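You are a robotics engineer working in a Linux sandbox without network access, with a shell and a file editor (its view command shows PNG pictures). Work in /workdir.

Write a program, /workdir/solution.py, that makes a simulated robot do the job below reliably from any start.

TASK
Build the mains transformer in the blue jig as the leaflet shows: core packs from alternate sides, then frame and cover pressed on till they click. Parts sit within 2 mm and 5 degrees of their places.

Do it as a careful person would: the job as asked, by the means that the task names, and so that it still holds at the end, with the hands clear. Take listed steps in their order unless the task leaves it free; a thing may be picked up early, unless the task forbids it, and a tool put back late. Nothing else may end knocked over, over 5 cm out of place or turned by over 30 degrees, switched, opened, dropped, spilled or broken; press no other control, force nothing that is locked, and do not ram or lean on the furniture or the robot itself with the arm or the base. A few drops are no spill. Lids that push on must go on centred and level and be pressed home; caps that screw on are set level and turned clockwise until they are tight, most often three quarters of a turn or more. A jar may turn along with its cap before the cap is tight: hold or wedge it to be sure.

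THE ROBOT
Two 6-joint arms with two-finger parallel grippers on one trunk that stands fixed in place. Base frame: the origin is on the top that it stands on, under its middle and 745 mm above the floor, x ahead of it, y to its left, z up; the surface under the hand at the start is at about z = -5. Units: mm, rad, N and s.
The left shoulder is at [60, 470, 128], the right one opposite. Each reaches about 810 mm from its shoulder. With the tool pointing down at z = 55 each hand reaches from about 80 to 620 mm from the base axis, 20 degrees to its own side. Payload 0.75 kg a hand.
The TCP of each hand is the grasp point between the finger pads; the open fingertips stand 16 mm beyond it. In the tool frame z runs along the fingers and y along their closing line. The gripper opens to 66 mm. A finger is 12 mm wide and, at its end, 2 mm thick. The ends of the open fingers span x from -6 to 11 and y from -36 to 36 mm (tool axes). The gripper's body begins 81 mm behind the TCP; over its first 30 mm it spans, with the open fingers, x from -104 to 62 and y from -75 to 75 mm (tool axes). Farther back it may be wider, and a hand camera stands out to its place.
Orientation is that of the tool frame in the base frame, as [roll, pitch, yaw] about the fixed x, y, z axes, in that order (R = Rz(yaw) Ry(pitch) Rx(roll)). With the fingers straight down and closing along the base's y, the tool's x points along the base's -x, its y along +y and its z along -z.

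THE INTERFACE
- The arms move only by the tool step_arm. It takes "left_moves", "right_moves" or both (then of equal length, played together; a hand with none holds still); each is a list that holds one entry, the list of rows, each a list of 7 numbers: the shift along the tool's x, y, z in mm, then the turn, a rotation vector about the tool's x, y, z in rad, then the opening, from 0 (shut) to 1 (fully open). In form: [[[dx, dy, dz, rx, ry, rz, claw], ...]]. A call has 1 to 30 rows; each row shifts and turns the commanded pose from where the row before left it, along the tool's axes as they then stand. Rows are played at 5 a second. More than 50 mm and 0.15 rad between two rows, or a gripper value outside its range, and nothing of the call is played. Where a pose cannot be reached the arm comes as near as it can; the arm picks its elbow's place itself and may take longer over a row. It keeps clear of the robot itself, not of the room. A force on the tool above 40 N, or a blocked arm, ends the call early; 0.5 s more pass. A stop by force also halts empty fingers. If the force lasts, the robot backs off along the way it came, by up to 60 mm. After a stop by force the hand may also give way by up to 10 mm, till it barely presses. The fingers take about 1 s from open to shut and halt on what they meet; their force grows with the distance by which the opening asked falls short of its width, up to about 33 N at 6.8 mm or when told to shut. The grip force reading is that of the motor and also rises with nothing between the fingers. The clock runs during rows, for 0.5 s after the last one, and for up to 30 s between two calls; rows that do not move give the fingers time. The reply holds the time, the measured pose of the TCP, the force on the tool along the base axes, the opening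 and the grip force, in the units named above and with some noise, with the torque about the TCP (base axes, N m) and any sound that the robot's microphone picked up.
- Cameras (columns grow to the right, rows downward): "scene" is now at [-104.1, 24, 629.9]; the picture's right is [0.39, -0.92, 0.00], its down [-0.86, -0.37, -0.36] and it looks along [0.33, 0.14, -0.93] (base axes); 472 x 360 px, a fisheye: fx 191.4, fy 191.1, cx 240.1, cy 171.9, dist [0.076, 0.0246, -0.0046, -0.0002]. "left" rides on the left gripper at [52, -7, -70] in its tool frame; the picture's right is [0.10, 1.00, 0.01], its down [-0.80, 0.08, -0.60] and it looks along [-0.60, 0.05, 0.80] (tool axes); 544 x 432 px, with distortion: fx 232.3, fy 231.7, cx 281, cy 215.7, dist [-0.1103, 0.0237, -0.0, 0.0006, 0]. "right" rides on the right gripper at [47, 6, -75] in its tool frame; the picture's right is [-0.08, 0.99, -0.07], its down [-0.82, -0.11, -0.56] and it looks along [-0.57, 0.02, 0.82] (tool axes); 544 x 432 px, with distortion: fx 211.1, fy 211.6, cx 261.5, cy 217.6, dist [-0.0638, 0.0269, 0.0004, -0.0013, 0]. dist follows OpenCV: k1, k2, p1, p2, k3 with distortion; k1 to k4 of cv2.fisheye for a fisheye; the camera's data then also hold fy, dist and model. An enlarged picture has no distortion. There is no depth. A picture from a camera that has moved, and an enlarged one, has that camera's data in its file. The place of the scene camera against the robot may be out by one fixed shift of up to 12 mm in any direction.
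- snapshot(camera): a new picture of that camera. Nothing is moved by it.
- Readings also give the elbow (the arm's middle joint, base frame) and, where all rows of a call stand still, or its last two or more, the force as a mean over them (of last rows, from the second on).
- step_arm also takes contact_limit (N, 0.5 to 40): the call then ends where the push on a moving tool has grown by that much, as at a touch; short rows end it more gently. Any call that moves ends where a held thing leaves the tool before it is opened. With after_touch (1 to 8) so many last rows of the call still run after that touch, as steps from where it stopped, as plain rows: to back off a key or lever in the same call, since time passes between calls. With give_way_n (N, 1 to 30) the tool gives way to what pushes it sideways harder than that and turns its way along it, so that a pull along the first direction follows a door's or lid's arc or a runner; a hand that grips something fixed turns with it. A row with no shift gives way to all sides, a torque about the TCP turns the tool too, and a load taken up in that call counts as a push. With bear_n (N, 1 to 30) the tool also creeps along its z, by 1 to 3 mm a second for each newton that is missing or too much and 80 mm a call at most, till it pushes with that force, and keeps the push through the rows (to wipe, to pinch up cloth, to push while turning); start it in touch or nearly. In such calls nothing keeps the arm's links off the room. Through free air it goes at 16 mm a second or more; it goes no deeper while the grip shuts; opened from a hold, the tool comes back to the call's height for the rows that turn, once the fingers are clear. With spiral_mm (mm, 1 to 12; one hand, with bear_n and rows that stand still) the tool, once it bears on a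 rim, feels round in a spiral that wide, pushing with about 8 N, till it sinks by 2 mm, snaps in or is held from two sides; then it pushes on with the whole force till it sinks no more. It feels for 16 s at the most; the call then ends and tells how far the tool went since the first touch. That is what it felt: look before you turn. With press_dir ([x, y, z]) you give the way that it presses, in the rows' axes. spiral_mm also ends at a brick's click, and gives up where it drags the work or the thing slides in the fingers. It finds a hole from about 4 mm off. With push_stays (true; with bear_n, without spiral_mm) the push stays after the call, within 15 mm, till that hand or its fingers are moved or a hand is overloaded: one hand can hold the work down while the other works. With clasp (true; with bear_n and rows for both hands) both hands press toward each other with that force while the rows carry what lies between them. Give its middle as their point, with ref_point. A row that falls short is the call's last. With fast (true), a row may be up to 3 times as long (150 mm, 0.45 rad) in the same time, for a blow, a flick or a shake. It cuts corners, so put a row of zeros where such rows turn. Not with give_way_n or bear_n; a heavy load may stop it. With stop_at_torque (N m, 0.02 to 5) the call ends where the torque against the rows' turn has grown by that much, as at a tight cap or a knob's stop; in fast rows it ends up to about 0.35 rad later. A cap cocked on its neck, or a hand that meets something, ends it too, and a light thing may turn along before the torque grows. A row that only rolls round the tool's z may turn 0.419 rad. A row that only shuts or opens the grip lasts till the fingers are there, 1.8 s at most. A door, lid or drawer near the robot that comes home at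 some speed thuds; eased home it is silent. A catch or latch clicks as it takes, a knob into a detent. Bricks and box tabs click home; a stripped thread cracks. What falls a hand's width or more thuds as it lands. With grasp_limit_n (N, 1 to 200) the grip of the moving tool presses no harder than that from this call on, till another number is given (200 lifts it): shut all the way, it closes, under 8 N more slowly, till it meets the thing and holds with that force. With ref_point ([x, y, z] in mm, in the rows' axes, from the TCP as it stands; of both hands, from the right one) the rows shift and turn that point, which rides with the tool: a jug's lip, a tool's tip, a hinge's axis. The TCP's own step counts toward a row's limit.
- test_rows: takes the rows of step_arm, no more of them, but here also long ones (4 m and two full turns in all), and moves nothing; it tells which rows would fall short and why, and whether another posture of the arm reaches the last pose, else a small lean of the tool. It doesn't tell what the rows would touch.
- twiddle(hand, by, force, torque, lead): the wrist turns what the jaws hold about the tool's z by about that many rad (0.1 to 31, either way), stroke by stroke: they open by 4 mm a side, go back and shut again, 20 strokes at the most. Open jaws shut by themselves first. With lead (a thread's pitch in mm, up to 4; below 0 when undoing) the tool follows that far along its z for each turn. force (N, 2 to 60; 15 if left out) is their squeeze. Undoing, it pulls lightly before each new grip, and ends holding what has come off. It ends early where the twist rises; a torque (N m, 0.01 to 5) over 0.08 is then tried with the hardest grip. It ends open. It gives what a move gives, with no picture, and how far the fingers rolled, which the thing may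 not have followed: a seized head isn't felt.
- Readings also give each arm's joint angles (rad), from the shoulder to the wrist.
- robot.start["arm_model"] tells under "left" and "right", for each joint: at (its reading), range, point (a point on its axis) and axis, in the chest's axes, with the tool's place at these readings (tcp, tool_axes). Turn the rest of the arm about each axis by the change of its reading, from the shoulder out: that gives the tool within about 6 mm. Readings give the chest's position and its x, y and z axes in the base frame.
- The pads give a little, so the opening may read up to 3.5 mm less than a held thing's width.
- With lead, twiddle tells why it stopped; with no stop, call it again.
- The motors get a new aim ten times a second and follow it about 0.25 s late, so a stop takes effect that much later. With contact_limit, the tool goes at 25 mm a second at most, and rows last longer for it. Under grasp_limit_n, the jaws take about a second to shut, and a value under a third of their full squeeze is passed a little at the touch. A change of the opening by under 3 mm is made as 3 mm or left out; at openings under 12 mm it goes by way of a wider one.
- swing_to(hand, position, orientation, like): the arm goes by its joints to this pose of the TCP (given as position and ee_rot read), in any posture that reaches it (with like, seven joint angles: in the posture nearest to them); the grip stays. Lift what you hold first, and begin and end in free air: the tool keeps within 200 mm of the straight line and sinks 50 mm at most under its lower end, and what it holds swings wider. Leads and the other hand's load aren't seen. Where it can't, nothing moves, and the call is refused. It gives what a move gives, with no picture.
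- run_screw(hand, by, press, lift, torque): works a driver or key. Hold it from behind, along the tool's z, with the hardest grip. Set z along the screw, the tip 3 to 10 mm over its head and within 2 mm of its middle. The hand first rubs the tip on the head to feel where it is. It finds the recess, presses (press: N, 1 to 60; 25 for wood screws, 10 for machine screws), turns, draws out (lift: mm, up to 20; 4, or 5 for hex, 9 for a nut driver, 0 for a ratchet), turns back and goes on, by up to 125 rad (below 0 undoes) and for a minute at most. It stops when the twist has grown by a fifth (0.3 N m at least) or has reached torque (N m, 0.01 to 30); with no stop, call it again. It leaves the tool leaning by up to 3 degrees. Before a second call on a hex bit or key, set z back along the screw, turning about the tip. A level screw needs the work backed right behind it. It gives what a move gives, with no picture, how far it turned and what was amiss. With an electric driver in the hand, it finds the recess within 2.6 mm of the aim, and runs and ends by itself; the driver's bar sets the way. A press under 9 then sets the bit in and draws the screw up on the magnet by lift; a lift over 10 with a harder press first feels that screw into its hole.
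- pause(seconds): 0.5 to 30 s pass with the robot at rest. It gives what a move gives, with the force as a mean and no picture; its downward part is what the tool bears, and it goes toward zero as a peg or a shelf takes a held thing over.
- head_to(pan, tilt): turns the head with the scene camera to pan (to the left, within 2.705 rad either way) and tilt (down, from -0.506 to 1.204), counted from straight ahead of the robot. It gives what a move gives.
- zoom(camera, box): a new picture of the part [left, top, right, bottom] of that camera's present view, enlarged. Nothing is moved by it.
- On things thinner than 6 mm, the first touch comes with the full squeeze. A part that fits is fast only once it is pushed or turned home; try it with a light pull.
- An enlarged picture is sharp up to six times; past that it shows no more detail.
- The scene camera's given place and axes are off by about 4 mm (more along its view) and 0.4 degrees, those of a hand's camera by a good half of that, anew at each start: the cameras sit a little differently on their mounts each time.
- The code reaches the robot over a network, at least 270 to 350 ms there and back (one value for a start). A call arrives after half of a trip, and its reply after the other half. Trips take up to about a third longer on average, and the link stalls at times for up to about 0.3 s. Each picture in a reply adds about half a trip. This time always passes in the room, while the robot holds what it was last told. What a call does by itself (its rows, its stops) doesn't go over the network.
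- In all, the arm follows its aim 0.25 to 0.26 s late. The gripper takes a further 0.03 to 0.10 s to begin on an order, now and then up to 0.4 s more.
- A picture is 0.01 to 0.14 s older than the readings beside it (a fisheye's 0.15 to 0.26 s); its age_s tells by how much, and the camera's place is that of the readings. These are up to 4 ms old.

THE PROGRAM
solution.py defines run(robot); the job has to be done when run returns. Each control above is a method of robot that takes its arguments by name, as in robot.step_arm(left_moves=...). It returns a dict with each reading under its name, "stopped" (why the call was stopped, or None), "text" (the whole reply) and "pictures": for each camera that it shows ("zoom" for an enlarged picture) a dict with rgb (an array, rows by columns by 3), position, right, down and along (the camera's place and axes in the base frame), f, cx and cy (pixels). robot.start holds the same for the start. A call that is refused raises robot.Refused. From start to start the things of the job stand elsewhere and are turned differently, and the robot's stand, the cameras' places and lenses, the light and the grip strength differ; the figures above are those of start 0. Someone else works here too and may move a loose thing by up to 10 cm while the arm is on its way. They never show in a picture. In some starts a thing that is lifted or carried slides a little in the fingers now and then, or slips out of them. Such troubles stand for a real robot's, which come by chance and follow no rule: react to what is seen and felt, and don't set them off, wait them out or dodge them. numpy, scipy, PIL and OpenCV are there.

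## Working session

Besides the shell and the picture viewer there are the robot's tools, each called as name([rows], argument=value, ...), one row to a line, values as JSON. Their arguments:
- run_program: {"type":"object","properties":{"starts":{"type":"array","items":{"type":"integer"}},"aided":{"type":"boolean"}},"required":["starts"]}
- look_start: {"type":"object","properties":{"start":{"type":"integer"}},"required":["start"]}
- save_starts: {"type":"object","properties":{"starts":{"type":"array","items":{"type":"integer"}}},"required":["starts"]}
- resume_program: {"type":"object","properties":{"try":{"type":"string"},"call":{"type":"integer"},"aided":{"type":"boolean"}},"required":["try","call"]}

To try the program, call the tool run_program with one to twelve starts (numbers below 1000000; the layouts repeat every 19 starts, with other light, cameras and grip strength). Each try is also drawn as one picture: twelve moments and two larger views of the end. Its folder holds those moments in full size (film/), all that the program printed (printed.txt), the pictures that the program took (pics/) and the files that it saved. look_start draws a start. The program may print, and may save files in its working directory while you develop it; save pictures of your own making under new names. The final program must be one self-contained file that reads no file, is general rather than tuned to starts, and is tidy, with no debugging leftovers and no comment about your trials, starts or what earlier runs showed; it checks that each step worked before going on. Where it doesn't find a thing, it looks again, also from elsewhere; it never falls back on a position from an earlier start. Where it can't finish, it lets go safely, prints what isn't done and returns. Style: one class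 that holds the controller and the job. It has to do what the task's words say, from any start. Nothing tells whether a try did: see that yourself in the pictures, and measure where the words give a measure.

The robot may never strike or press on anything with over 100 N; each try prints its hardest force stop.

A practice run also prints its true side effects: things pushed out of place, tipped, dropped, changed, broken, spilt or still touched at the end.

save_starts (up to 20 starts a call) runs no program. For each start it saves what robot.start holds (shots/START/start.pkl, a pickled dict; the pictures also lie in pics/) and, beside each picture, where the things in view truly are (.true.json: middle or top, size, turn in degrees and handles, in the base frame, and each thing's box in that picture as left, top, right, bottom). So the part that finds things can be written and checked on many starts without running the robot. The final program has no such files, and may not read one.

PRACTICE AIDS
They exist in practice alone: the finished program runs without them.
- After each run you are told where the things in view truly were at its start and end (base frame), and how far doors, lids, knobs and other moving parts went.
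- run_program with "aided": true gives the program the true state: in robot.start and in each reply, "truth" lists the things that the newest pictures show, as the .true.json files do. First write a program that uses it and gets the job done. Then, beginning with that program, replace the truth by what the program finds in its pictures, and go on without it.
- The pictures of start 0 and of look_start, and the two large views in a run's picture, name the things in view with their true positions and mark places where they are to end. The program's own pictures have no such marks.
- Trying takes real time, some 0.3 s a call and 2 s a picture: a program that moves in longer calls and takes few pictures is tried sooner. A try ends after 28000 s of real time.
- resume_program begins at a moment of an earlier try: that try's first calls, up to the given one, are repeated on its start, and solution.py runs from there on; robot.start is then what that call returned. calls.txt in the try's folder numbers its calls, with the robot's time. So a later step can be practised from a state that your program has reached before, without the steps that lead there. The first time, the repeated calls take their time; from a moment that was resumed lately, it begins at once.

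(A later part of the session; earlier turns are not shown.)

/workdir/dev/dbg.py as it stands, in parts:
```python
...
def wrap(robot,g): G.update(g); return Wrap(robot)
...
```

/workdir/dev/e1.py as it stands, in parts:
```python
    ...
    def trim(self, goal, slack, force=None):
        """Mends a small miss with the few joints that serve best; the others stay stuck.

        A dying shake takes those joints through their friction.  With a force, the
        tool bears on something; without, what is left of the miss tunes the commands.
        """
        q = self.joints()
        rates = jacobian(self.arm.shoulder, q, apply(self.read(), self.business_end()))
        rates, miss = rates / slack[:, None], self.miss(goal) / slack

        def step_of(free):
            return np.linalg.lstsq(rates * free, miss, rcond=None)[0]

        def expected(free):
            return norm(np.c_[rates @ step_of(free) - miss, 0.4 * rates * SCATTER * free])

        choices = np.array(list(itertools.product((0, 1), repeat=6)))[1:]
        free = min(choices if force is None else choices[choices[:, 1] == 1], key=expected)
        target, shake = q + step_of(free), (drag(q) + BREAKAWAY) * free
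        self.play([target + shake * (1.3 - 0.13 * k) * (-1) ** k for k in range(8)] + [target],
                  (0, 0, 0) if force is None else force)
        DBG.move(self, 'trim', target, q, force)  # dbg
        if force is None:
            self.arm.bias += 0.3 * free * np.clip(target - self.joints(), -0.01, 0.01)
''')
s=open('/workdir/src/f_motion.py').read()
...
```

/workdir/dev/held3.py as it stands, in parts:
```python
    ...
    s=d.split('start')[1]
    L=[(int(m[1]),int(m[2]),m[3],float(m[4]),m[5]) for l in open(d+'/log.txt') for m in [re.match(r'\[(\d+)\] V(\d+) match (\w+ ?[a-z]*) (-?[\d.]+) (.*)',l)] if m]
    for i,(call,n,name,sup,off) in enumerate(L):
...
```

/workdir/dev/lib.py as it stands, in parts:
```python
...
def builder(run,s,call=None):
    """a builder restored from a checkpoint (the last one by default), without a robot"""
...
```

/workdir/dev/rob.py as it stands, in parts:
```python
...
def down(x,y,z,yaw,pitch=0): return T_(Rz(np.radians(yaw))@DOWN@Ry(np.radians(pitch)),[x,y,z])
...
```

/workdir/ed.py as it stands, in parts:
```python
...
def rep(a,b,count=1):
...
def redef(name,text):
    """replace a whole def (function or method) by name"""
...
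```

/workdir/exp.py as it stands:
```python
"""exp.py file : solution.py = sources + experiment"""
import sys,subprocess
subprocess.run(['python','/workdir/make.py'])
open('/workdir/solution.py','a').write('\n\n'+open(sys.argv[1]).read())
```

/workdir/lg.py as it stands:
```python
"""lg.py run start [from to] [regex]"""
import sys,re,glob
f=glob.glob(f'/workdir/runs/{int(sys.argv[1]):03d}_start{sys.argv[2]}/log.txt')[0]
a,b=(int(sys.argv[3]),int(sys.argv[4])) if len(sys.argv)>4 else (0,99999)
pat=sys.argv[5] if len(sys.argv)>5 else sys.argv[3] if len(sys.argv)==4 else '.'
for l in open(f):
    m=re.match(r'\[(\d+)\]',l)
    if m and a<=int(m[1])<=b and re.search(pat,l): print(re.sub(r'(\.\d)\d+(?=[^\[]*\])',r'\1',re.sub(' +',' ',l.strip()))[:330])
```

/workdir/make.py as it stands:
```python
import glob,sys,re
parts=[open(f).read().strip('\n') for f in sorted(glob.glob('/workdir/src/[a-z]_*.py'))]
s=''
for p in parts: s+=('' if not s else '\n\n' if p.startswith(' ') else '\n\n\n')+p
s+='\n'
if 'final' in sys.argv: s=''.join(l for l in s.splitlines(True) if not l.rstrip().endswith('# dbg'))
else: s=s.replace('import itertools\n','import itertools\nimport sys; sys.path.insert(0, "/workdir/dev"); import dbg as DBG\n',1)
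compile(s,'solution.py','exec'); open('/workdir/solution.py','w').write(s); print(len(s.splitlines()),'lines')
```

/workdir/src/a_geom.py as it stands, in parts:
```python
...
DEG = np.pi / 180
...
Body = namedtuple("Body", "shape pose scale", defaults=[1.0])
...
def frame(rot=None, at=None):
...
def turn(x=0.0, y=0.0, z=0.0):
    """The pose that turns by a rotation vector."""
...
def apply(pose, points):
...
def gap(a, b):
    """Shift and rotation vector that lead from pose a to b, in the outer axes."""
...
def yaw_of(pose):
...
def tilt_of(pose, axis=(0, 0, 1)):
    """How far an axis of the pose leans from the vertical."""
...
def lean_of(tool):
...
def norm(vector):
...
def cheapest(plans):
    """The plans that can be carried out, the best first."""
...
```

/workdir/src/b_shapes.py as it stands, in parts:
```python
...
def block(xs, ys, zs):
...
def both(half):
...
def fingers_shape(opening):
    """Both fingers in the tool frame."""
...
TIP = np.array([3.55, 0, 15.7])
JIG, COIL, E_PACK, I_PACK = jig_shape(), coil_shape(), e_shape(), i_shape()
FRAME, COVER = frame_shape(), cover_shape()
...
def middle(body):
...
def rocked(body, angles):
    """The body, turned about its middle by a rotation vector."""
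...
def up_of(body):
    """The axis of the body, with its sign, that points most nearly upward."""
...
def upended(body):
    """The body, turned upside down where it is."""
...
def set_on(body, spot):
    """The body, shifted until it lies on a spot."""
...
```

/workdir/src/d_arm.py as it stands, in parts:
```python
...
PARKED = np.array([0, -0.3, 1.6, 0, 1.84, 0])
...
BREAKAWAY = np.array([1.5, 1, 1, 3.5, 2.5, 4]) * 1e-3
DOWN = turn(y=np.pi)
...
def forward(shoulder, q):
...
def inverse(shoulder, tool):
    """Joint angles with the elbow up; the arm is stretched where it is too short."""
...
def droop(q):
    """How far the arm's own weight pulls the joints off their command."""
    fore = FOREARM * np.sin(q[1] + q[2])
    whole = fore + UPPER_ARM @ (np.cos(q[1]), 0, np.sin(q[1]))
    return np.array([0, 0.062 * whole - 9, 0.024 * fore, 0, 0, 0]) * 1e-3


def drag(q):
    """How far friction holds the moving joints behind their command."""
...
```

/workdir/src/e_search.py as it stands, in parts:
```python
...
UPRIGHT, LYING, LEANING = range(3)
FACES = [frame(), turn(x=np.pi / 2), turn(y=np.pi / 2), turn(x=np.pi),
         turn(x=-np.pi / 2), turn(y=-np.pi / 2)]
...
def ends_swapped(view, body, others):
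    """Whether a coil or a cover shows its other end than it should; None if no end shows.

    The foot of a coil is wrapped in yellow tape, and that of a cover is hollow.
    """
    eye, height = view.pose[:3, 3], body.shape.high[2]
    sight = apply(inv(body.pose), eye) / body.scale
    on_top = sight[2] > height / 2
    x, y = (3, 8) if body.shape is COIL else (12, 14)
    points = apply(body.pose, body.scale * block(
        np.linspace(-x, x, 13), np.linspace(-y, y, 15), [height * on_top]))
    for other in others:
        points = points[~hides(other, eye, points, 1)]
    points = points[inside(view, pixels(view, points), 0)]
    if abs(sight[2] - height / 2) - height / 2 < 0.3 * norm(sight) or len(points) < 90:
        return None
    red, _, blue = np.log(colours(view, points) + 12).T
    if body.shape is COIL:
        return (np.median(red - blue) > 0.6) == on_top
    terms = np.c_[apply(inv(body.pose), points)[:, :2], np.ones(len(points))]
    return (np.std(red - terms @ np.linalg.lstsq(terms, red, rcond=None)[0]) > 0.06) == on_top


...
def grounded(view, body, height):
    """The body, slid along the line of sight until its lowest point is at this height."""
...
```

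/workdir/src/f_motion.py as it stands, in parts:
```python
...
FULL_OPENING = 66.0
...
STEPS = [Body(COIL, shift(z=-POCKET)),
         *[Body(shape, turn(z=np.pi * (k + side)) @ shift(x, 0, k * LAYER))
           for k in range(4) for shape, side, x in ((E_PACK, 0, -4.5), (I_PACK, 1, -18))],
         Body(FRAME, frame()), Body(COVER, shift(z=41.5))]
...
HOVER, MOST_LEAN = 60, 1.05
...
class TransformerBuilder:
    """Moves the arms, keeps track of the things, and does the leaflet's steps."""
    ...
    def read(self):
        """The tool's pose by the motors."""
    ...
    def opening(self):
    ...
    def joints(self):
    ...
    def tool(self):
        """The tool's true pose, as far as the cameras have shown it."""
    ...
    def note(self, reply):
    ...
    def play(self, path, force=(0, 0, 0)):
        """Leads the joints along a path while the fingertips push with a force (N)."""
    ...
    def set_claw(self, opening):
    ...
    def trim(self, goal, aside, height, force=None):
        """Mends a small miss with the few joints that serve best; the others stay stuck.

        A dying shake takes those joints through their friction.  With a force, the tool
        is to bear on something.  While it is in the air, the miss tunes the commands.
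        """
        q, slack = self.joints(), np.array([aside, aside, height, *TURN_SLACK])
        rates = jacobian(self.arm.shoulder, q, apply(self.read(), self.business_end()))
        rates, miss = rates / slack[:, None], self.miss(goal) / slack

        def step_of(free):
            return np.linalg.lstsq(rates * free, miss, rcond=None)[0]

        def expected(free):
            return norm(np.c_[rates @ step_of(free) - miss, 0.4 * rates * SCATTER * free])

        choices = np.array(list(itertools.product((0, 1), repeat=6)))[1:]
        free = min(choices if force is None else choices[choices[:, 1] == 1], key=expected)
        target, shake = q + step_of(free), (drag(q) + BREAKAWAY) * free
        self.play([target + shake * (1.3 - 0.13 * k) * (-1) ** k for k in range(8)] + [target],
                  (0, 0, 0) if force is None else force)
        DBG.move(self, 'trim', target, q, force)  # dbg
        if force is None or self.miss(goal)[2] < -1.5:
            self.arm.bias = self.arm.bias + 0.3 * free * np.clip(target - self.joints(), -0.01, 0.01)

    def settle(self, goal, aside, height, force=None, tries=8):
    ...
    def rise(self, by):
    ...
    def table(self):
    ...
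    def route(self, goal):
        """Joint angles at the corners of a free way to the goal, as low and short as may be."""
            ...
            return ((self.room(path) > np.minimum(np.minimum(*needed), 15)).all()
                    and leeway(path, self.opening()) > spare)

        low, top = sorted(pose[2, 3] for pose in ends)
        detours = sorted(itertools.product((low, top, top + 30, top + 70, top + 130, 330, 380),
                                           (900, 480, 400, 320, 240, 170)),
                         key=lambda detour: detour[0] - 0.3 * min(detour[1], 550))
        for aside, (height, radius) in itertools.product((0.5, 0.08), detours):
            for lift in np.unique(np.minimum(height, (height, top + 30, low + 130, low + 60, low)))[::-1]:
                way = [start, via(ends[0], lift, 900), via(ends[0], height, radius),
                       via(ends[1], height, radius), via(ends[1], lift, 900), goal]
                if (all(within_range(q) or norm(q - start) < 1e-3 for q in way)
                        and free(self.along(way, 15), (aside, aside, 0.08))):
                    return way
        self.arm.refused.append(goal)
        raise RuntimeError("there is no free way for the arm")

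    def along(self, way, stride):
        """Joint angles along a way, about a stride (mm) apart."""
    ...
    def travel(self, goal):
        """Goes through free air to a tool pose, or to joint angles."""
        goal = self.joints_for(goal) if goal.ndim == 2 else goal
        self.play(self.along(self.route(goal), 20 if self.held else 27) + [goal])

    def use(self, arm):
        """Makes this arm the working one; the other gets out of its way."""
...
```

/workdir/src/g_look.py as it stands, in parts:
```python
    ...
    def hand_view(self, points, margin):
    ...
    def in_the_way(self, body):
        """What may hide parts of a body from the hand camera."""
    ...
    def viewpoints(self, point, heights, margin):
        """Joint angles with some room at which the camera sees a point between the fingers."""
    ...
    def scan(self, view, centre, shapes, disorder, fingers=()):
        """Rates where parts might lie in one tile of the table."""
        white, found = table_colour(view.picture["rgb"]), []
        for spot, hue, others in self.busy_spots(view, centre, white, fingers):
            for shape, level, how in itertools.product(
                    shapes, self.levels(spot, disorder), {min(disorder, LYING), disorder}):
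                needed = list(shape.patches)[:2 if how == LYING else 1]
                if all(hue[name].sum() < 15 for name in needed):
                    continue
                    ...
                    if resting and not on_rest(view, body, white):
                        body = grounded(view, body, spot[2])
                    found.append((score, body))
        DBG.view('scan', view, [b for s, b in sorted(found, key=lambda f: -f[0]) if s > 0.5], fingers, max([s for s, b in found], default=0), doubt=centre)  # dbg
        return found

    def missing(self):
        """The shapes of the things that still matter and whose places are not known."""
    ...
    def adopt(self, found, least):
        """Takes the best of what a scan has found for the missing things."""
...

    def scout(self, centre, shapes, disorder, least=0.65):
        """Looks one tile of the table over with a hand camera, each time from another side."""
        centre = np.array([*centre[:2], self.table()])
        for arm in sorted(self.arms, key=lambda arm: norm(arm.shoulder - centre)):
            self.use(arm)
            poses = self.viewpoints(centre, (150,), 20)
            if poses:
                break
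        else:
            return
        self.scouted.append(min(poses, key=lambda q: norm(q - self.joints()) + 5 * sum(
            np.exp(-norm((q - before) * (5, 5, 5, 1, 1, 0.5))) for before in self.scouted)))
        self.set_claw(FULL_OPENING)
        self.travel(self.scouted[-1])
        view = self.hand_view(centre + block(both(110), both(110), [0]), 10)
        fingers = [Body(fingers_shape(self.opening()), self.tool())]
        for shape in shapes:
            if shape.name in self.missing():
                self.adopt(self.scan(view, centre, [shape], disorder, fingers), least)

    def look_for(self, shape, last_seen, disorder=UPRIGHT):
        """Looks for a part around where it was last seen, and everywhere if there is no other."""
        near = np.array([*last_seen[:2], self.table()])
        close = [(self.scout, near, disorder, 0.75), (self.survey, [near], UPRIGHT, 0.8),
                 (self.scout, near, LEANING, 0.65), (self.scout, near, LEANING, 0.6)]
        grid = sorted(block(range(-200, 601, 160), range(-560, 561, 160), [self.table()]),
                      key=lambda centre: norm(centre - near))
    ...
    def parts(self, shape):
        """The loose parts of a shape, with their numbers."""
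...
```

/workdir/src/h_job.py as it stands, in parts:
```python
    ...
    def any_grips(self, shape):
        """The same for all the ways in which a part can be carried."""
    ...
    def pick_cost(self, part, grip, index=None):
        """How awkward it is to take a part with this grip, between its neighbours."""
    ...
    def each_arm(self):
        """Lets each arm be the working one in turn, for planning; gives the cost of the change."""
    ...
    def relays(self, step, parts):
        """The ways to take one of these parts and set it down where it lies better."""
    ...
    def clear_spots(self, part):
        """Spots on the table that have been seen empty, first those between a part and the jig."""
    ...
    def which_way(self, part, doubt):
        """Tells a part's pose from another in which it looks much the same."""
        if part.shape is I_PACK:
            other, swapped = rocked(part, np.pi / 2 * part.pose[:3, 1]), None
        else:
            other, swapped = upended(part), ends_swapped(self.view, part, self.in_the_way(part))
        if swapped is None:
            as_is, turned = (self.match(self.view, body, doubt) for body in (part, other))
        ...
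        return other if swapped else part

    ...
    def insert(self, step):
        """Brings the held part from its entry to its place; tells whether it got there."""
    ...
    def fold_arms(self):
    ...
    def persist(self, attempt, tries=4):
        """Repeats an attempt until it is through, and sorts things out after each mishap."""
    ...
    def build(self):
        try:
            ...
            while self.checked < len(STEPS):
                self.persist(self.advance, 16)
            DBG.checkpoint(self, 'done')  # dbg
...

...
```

```bash
cd /workdir && cat > /tmp/e4.py <<'EOF'
import sys; sys.path.insert(0,'/workdir')
from ed import *
redef('reset_command','''
    def reset_command(self):
        """Rows shift the commanded pose, which is only known for sure after a swing to it."""
        hand, q = self.arm.hand, self.joints()
        pose = forward(self.arm.shoulder, q + self.arm.bias - droop(q))
        self.note(self.robot.swing_to(
            hand=hand, position=pose[:3, 3].tolist(), like=self.reading[hand + "_joint angles"],
            orientation=Rotation.from_matrix(pose[:3, :3]).as_euler("xyz").tolist()))
        self.arm.command, self.arm.adrift = pose, False
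''')
EOF
python /tmp/e4.py; cat > dev/x8.py <<'EOF'
def run(robot):
    robot = DBG.wrap(robot, globals())
    b = TransformerBuilder(robot); b.fold_arms()
    def probe(tag, q):
        b.play(b.along([b.joints(), q], 27))
        sh = drag(q) + BREAKAWAY; E = []
        for sg in ((1,1,1,1,1,1), (-1,-1,-1,-1,-1,-1), (1,1,-1,1,1,-1), (-1,-1,1,-1,-1,1)):
            b.play([q + np.array(sg) * sh * (2.5 - 0.15 * k) * (-1) ** k for k in range(16)] + [q]); E.append(b.joints() - q)
        print(tag, (np.mean(E, 0) * 1e3).round(1), gap(forward(b.arm.shoulder, q), forward(b.arm.shoulder, q + np.mean(E, 0)))[:3].round(1))
    for r in (520, 400):
        q = inverse(b.arm.shoulder, frame(at=np.r_[b.arm.shoulder[:2], 0] + (r, 0, 190)) @ DOWN)
        probe('base  ', q)
        for by in (25, -25):
            b.rise(by); b.reset_command(); probe('after ', q)
        b.play(b.along([b.joints(), PARKED], 27)); b.reset_command()
        probe('parked', q)
EOF
python exp.py dev/x8.py
```

```text
2233 lines
```

run_program(starts=[0,49], aided=true)

```text
start 0: the program ran to its end; ended at 191 s after 56 calls; force stops 0; side effects: none; picture: runs/040_start0/film.png
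truly, at the start (base frame, mm): mains coil middle [338.0, 232.0, 23.0], turned 157.0 degrees; e-shaped core pack middle [-100.0, -210.0, 13.0], turned 28.0 degrees; straight core pack middle [241.0, 66.0, 13.0], turned 152.0 degrees; e-shaped core pack middle [-21.0, -169.0, 13.0], turned 28.0 degrees; straight core pack middle [306.0, 115.0, 13.0], turned 123.0 degrees; e-shaped core pack middle [-143.0, -128.0, 13.0], turned 28.0 degrees; straight core pack middle [200.0, 116.0, 13.0], turned 123.0 degrees; e-shaped core pack middle [-75.0, -79.0, 13.0], turned -104.0 degrees; straight core pack middle [282.0, 155.0, 13.0], turned -83.0 degrees; clamp frame middle [124.0, -189.0, 13.0], turned 32.0 degrees; terminal cover middle [243.0, 409.0, 3.0], turned 55.0 degrees; short pack rest middle [253.0, 115.0, 2.0], turned 33.0 degrees
truly, at the end (base frame, mm): mains coil middle [338.0, 232.0, 23.0], turned 157.0 degrees; e-shaped core pack middle [-100.0, -210.0, 13.0], turned 28.0 degrees; straight core pack middle [241.0, 66.0, 13.0], turned 152.0 degrees; e-shaped core pack middle [-21.0, -169.0, 13.0], turned 28.0 degrees; straight core pack middle [306.0, 115.0, 13.0], turned 123.0 degrees; e-shaped core pack middle [-143.0, -128.0, 13.0], turned 28.0 degrees; straight core pack middle [200.0, 116.0, 13.0], turned 123.0 degrees; e-shaped core pack middle [-75.0, -79.0, 13.0], turned -104.0 degrees; straight core pack middle [282.0, 155.0, 13.0], turned -83.0 degrees; clamp frame middle [124.0, -189.0, 13.0], turned 32.0 degrees; terminal cover middle [243.0, 409.0, 3.0], turned 55.0 degrees
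base   [-0.2 -2.6  3.6 -0.3  2.6 -0.6] [-1.2 -0.2  0.3]
after  [-0.4 -0.5  1.1 -1.6  1.4 -0.1] [-0.5 -0.5 -0.1]
after  [-0.8 -0.5  4.5 -0.3  0.3 -0.9] [-0.7 -0.5 -1.1]
parked [ 0.7 -0.1  2.4 -0.  -1.5 -1.4] [-0.   0.3 -0.7]
base   [-0.6 -0.8  4.1 -1.1 -1.  -1. ] [-0.8 -0.5 -0.9]
after  [-0.4  0.5  0.9 -1.3  0.3  0.8] [-0.2 -0.4 -0.5]
after  [-0.4  0.3  3.  -2.1 -0.8  1.6] [-0.5 -0.6 -1. ]
parked [-0.2 -2.3  3.6 -1.  -2.  -0.1] [-0.5 -0.3 -0.1]

start 49: the program ran to its end; ended at 189 s after 56 calls; force stops 0; side effects: none; picture: runs/040_start49/film.png
truly, at the start (base frame, mm): mains coil middle [282.0, 81.0, 23.0], turned 26.0 degrees; e-shaped core pack middle [42.0, -344.0, 13.0], turned 78.0 degrees; straight core pack middle [60.0, 175.0, 13.0], turned 20.0 degrees; e-shaped core pack middle [60.0, -256.0, 13.0], turned 78.0 degrees; straight core pack middle [105.0, 257.0, 13.0], turned 145.0 degrees; e-shaped core pack middle [-50.0, -325.0, 13.0], turned 78.0 degrees; straight core pack middle [7.0, 219.0, 13.0], turned 145.0 degrees; e-shaped core pack middle [-32.0, -238.0, 13.0], turned 78.0 degrees; clamp frame middle [308.0, -66.0, 13.0], turned -176.0 degrees; terminal cover middle [172.0, 97.0, 3.0], turned -129.0 degrees; short pack rest middle [56.0, 238.0, 3.0], turned 55.0 degrees
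truly, at the end (base frame, mm): mains coil middle [282.0, 81.0, 23.0], turned 26.0 degrees; e-shaped core pack middle [42.0, -344.0, 13.0], turned 78.0 degrees; straight core pack middle [60.0, 175.0, 13.0], turned 20.0 degrees; e-shaped core pack middle [60.0, -256.0, 13.0], turned 78.0 degrees; straight core pack middle [105.0, 257.0, 13.0], turned 145.0 degrees; e-shaped core pack middle [-50.0, -325.0, 13.0], turned 78.0 degrees; straight core pack middle [7.0, 219.0, 13.0], turned 145.0 degrees; e-shaped core pack middle [-32.0, -238.0, 13.0], turned 78.0 degrees; clamp frame middle [308.0, -66.0, 13.0], turned -176.0 degrees; terminal cover middle [172.0, 97.0, 3.0], turned -129.0 degrees
base   [ 0.9 -3.   4.2  0.8 -2.2  0.5] [-0.4  0.6  0.3]
after  [ 0.7 -0.8  1.   0.2  4.1 -0.3] [-1.   0.4  0.1]
after  [ 1.6 -0.7  6.   0.5 -0.5 -0.1] [-0.8  1.  -1.4]
parked [ 1.3 -5.4  9.5  1.1 -0.4 -1.3] [-1.6  0.9 -0. ]
base   [-0.7 -1.   5.2  0.2 -1.  -0.5] [-1.  -0.2 -1.2]
after  [-0.1 -2.6  4.1  1.3  3.5  0.4] [-1.8  0.2 -0.2]
after  [-0.2  1.3  3.5  0.2 -1.1 -0.4] [-0.5 -0.  -1.6]
parked [ 0.3 -1.6  1.7 -0.  -0.6  0.6] [-0.4  0.1  0.1]
```

```bash
cd /workdir && cat > /tmp/e5.py <<'EOF'
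import sys; sys.path.insert(0,'/workdir')
from ed import *
rep("0.062 * whole - 9, 0.024 * fore, 0","0.062 * whole - 10, 0.024 * fore + 3, 0")
rep('''            for lift in np.unique(np.minimum(height, (height, top + 30, low + 130, low + 60, low)))[::-1]:
''','''            lifts = np.minimum(height, (height, top + 30, low + 130, low + 60, low))
            for lift in np.unique(lifts)[::-1]:
''')
rep('''        self.arm.refused.append(goal)
        raise RuntimeError("there is no free way for the arm")
''','''        self.arm.refused.append(goal)
        return None
''')
rep('''        self.play(self.along(self.route(goal), 20 if self.held else 27) + [goal])
''','''        way = self.route(goal)
        if way is None:
            raise RuntimeError("there is no free way for the arm")
        self.play(self.along(way, 20 if self.held else 27) + [goal])
''')
rep('''            self.arm.bias = self.arm.bias + 0.3 * free * np.clip(target - self.joints(), -0.01, 0.01)
''','''            self.arm.bias += 0.3 * free * np.clip(target - self.joints(), -0.01, 0.01)
''')
rep("        bias = self.arm.bias\n","        bias = self.arm.bias.copy()\n")
redef('scout','''
    def scout(self, centre, shapes, disorder, least=0.65):
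        """Looks one tile of the table over with a hand camera, each time from another side."""
        centre = np.array([*centre[:2], self.table()])

        def staleness(q):
            return norm(q - self.joints()) + 5 * sum(
                np.exp(-norm((q - before) * (5, 5, 5, 1, 1, 0.5))) for before in self.scouted)

        for arm in sorted(self.arms, key=lambda arm: norm(arm.shoulder - centre)):
            self.use(arm)
            poses = sorted(self.viewpoints(centre, (150,), 20), key=staleness)
            q = next(filter(self.route, poses[:3]), None)
            if q is not None:
                break
        else:
            return
        self.scouted.append(q)
        self.set_claw(FULL_OPENING)
        self.travel(q)
        view = self.hand_view(centre + block(both(110), both(110), [0]), 10)
        fingers = [Body(fingers_shape(self.opening()), self.tool())]
        for shape in shapes:
            if shape.name in self.missing():
                self.adopt(self.scan(view, centre, [shape], disorder, fingers), least)
''')
redef('berths','''
    def onward(self, step, berth):
        """What it costs to go on with a part from where it has been set down."""
        if up_of(berth)[2] > 0:
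            return min((plan.cost for plan in self.plans(step, [(None, berth)])), default=np.inf)
        righting = [cost + self.pick_cost(berth, grip) + 2 * lean_of(grip) ** 2
                    for _ in self.each_arm() for cost, grip in self.any_grips(step.shape)
                    if abs(lean_of(grip) - 0.8) < 0.05]
        return 3 * tilt_of(berth.pose) + min(12, *righting)

    def berths(self, step, holds, face):
        """Adds to ways of holding a part where to set it down on this face."""
        fitting = sorted((hold for hold in holds if lean_of(face @ hold.grip) < MOST_LEAN),
                         key=lambda hold: hold.cost + 2 * lean_of(face @ hold.grip) ** 2)[:12]
        plans = []
        for spot in self.clear_spots(fitting[0].part)[:16] if fitting else []:
            for yaw in np.arange(0, 360, 45) * DEG:
                berth = set_on(Body(step.shape, turn(z=yaw) @ face, self.scale), spot)
                ways = cheapest([
                    hold._replace(cost=hold.cost + self.pick_cost(berth, hold.grip), berth=berth)
                    for _ in self.each_arm() for hold in fitting if hold.arm is self.arm])
                plans += cheapest(way._replace(cost=way.cost + 2 + self.onward(step, berth))
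                                  for way in ways[:1])
            if len(plans) > 8:
                break
        return plans
''')
rep("self.persist(self.advance, 16)","self.persist(self.advance, 30)")
EOF
python /tmp/e5.py; python make.py; ls runs/037_start51/ck | sort -n | tr '\n' ' '; echo; ls runs/037_start48/ck | sort -n | tr '\n' ' '; python lg.py 37 48 'V|plan|MISH|found|berth|TRUE' | tail -60
```

```text
2248 lines
30.pkl 69.pkl 83.pkl 85.pkl 98.pkl 124.pkl 137.pkl 160.pkl 178.pkl 224.pkl 237.pkl 287.pkl 301.pkl 303.pkl 316.pkl 345.pkl 358.pkl 406.pkl 423.pkl 450.pkl 464.pkl 499.pkl 517.pkl 520.pkl 526.pkl 544.pkl 591.pkl 607.pkl 656.pkl 691.pkl 704.pkl 750.pkl 767.pkl 770.pkl 783.pkl 799.pkl 819.pkl 834.pkl 851.pkl 869.pkl 889.pkl 973.pkl 1028.pkl 1143.pkl 1165.pkl 1224.pkl 1278.pkl 1306.pkl 1321.pkl 1363.pkl 1381.pkl 1387.pkl 1422.pkl 1448.pkl 1480.pkl 1493.pkl 1496.pkl 1497.pkl 1509.pkl 1513.pkl 1523.pkl 1527.pkl 1544.pkl 1545.pkl 1549.pkl 1572.pkl 1574.pkl 1592.pkl 1593.pkl 1597.pkl 1600.pkl 1601.pkl 
40.pkl 80.pkl 94.pkl 97.pkl 105.pkl 135.pkl 149.pkl 178.pkl 180.pkl 210.pkl 212.pkl 223.pkl 238.pkl 263.pkl 265.pkl 301.pkl 314.pkl 327.pkl 329.pkl 342.pkl 344.pkl 354.pkl 374.pkl 389.pkl 391.pkl 402.pkl 404.pkl 418.pkl 438.pkl 452.pkl 454.pkl 467.pkl 469.pkl 477.pkl 496.pkl 511.pkl 513.pkl 527.pkl 529.pkl 537.pkl 562.pkl 580.pkl 582.pkl 597.pkl 599.pkl 607.pkl 630.pkl 643.pkl [469] berth 2.131 [ 355. -175. -2.8] [0. 0. 1.]
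[480] V125 match jig 0.846 [ 0.1 0.3 0.1 -0.2 0.0 -0.0]
[481] V126 match coil 0.676 [ 0.3 1.1 -1.0 -1.6 -0.5 -0.2]
[481] plan 0.129 right [ 353.5 -175.4 -6.9] [-1. 0. -0.] 96 None
[485] V127 match E pack 0.862 [ 0.3 -0.0 -0.3 -0.0 0.3 0.2]
[489] V128 match E pack 0.856 [-0.1 0.0 0.3 0.1 -0.0 -0.0]
[496] V129 match E pack 0.918 [-0.1 0.2 0.4 -0.3 0.1 0.0]
[499] V130 match E pack 0.915 [ 0.0 -0.0 -0.0 0.0 -0.2 -0.1]
[501] V131 match jig 0.860 [-0.1 -0.1 0.1 -0.0 0.2 0.0]
[504] V132 match E pack 0.928 [ 0.2 0.2 -0.0 0.1 -0.0 -0. ]
[506] V133 match jig 0.872 [-0.0 0.0 0.0 0.0 0.2 0.0]
[511] V134 match coil 0.426 [-0.6 -1.9 0.8 0.1 0.2 0.3]
[511] V135 match coil 0.617 [-0.2 -1.5 6.2 0.7 -0.3 0.3]
[511] MISHAP the E pack would not go home
[516] V136 match E pack 0.867 [-0.0 -0.4 -0.1 -0.2 0.0 -0.0]
[518] V137 match jig 0.861 [ 0.1 -0.2 0.0 -0.0 0.0 0.0]
[521] V138 match E pack 0.854 [-0.0 0.4 0.0 0.0 -0.0 0.0]
[523] V139 match jig 0.835 [ 0.0 0.2 -0.3 0.0 0.2 0.0]
[527] V140 match coil 0.402 [-0.9 -1.8 1.0 -0.0 0.5 0.3]
[527] V141 match coil 0.614 [-0.4 -1.3 6.5 0.8 -0.3 0.3]
[527] MISHAP the E pack would not go home
[529] berth 2.314 [ 355. -175. -2.8] [0. 0. 1.]
[540] V142 match jig 0.936 [-0.3 -0.6 -0.2 -0.0 0.2 0.0]
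[541] V143 match coil 0.640 [-2.0 -0.3 1.1 0.3 -0.6 -0.1]
[541] plan 0.140 right [ 354.9 -174.2 -6.8] [-1. 0. -0.] 111 None
[545] V144 match E pack 0.870 [ 0.4 0.2 -0.1 -0.3 0.0 0.3]
[549] V145 match E pack 0.872 [-0.0 -0.3 0.2 -0.0 0.2 0.0]
[562] V146 match E pack 0.868 [-0.3 -0.0 0.1 -0. -0.1 -0.0]
[566] V147 match E pack 0.905 [-0.2 -0.1 -0.0 -0.0 0.1 -0.0]
[568] V148 match jig 0.868 [-0.2 0.0 0.2 -0.0 0.0 0.0]
[574] V149 match E pack 0.922 [ 0.2 -0.0 0.0 0.0 0.0 0.0]
[576] V150 match jig 0.846 [ 0.3 -0.1 -0.0 0.0 0.2 0. ]
[580] V151 match coil 0.481 [ 1.4 -1.3 1.9 0.3 0.3 0.3]
[580] V152 match coil 0.621 [ 1.4 -1.2 5.0 0.3 0.3 0.4 ]
[580] MISHAP the E pack would not go home
[585] V153 match E pack 0.894 [-0.2 -0.0 -0.3 -0.0 -0.0 0. ]
[587] V154 match jig 0.864 [-0. -0.0 0.0 0.0 0.1 0.0]
[590] V155 match E pack 0.914 [ 0.4 0.1 0.2 -0.1 0.0 -0.0]
[592] V156 match jig 0.860 [ 0.2 0.1 -0.0 -0. 0.2 0.0]
[597] V157 match coil 0.480 [ 1.0 -1.5 -0.2 0. 0.5 0.5]
[597] V158 match coil 0.656 [ 1.3 -1.2 5.1 0.3 0.2 0.4 ]
[597] MISHAP the E pack would not go home
[599] berth 2.390 [ 355. -175. -2.8] [0. 0. 1.]
[610] V159 match jig 0.904 [-0.1 -0.1 -0.1 -0.1 0.2 0.0]
[611] V160 match coil 0.509 [ 1.0 -1.2 3.2 0.2 -0.3 0.3]
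[611] V161 match coil 0.668 [ 1.2 -1.2 3.6 0.2 -0.2 0.3]
[614] V162 match jig 0.916 [-0.2 -0.0 -0.2 0.2 0.1 -0.0]
[615] V163 match coil 0.669 [ 1.2 -0.3 0.2 0.4 0.1 0.6]
[615] plan 0.130 right [ 355.0 -174.9 -6.7] [-1. 0. -0.] 111 None
[619] V164 match E pack 0.856 [-0.6 0.0 -0.0 -0.3 0.4 0.0]
[623] V165 match E pack 0.901 [-0.1 0.1 0.1 -0.1 0.1 -0.0]
[630] V166 match E pack 0.871 [ 0.6 0.1 -0.3 -0.1 -0. 0.0]
[634] V167 match E pack 0.898 [-0.1 0.1 -1.8 1.0 -1.2 -0.0]
[636] V168 match jig 0.858 [ 0.0 0.1 0.3 -0.0 -0.0 0.0]
[639] V169 match E pack 0.904 [ 0.0 0.4 -0.4 0.1 -0.1 -0.0]
[641] V170 match jig 0.852 [ 0.0 -0.1 -0.3 0.1 0.2 0.0]
[643] V171 match coil 0.483 [ 0.3 -0.7 0.8 0.0 -0.0 -0.0]
[643] V172 match coil 0.624 [ 0.2 -0.8 5.1 -0.0 0.1 -0.1]
[643] MISHAP the E pack would not go home
[645] berth 2.235 [ 355. -175. -2.8] [0. 0. 1.]
```

```bash
cd /workdir && cat > dev/pl1.py <<'EOF'
import sys; sys.path.insert(0,'/workdir/dev')
from lib import *
for run,s,ck,name in ((37,48,105,'coil'),(37,51,1387,'cover'),(37,51,704,'frame')):
    b=builder(run,s,ck); b.held=None; step=[x for x in STEPS if x.shape.name==name][0]
    k,p=b.parts(step.shape)[0]; print(name,up_of(p),middle(p))
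    p=set_on(Body(p.shape,turn(z=yaw_of(p.pose))@FACES[3],p.scale),np.r_[middle(p)[:2],b.table()])
    for i in range(4):
        b.loose[k]=p; t=time.time(); P=b.plans(step,[(k,p)]) or b.relays(step,[(k,p)])
        if not P: print('none'); break
        x=P[0]; print(' %.0fs'%(time.time()-t),'%.2f'%x.cost,x.arm.hand,'lean %.2f'%lean_of(p.pose@x.grip),'tip',apply(x.grip,TIP),x.berth and (up_of(x.berth),middle(x.berth),lean_of(x.berth.pose@x.grip)))
        if not x.berth: break
        p=x.berth
EOF
python dev/pl1.py
```

```text
coil [-0. -0.  1.] [ 58.88 -43.84  30.38]
 8s 12.21 right lean 0.74 tip [ 0.    0.   28.54] (array([ 0., -1.,  0.]), array([ 215.  , -175.  ,   11.14]), np.float64(0.8292036732051039))
 12s 4.64 right lean 0.77 tip [ 0.    0.   45.44] (array([0., 0., 1.]), array([ 215.  , -245.  ,   20.65]), np.float64(0.7999999999999998))
 0s 0.00 right lean 0.00 tip [ 0.    0.   42.92] None
cover [-0. -0. -1.] [292.31  80.05 -11.57]
 12s 12.25 left lean 0.74 tip [0.   0.   7.33] (array([0., 1., 0.]), array([355. , -35. ,   7.2]), np.float64(0.8292036732051039))
 9s 5.42 right lean 0.77 tip [0.   0.   7.48] (array([0., 0., 1.]), array([ 153.84, -162.6 ,   -1.74]), np.float64(0.8000000000000002))
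 0s 0.22 right lean 0.00 tip [0.   0.   4.97] None
frame [-0. -0.  1.] [351.12  43.36   7.8 ]
 9s 12.45 right lean 0.94 tip [ 0.    0.   14.76] (array([ 0., -1.,  0.]), array([ 153.84, -162.6 ,   17.98]), np.float64(0.6292036732051033))
 7s 4.64 right lean 0.77 tip [ 0.    0.   28.36] (array([0., 0., 1.]), array([ 215.  , -245.  ,    7.74]), np.float64(0.7999999999999998))
 0s 0.00 right lean 0.00 tip [ 0.    0.   25.85] None
```

```bash
cd /workdir && cat > /tmp/e6.py <<'EOF'
import sys; sys.path.insert(0,'/workdir')
from ed import *
rep('''    eye, height = view.pose[:3, 3], body.shape.high[2]
''','''    if body.shape is not COIL and body.shape is not COVER:
        return None
    eye, height = view.pose[:3, 3], body.shape.high[2]
''')
rep('''        if part.shape is I_PACK:
            other, swapped = rocked(part, np.pi / 2 * part.pose[:3, 1]), None
        else:
            other, swapped = upended(part), ends_swapped(self.view, part, self.in_the_way(part))
''','''        rolled = rocked(part, np.pi / 2 * part.pose[:3, 1])
        other = rolled if part.shape is I_PACK else upended(part)
        swapped = ends_swapped(self.view, part, self.in_the_way(part))
''')
rep('''                        body = grounded(view, body, spot[2])
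''','''                        body = grounded(view, body, spot[2])
                    if how > UPRIGHT and ends_swapped(view, body, others):
                        body = upended(body)
''')
EOF
python /tmp/e6.py; python make.py; cat > sumr.py <<'EOF'
"""sumr.py run : one-line summary per start"""
import sys,glob,re
for d in sorted(glob.glob(f'/workdir/runs/{int(sys.argv[1]):03d}_start*'),key=lambda d:int(d.split('start')[1])):
    L=open(d+'/log.txt').read(); ev=re.findall(r'\[(\d+)\] (DROP \w+|MISHAP (?!dropped on).*)',L)
    short=lambda s:re.sub(r'stopped in row \d+ \(\w+ hand\): |MISHAP |the |; commanded.*|; the comm.*| \(the read.*','',s)
    print(d.split('start')[1],'calls',re.findall(r'^\[(\d+)\]',L,re.M)[-1],'DONE' if 'CHECKPOINT done' in L else 'FAILED','; '.join(f'{a} {short(b)}' for a,b in ev)[:700])
EOF
```

```text
2251 lines
```

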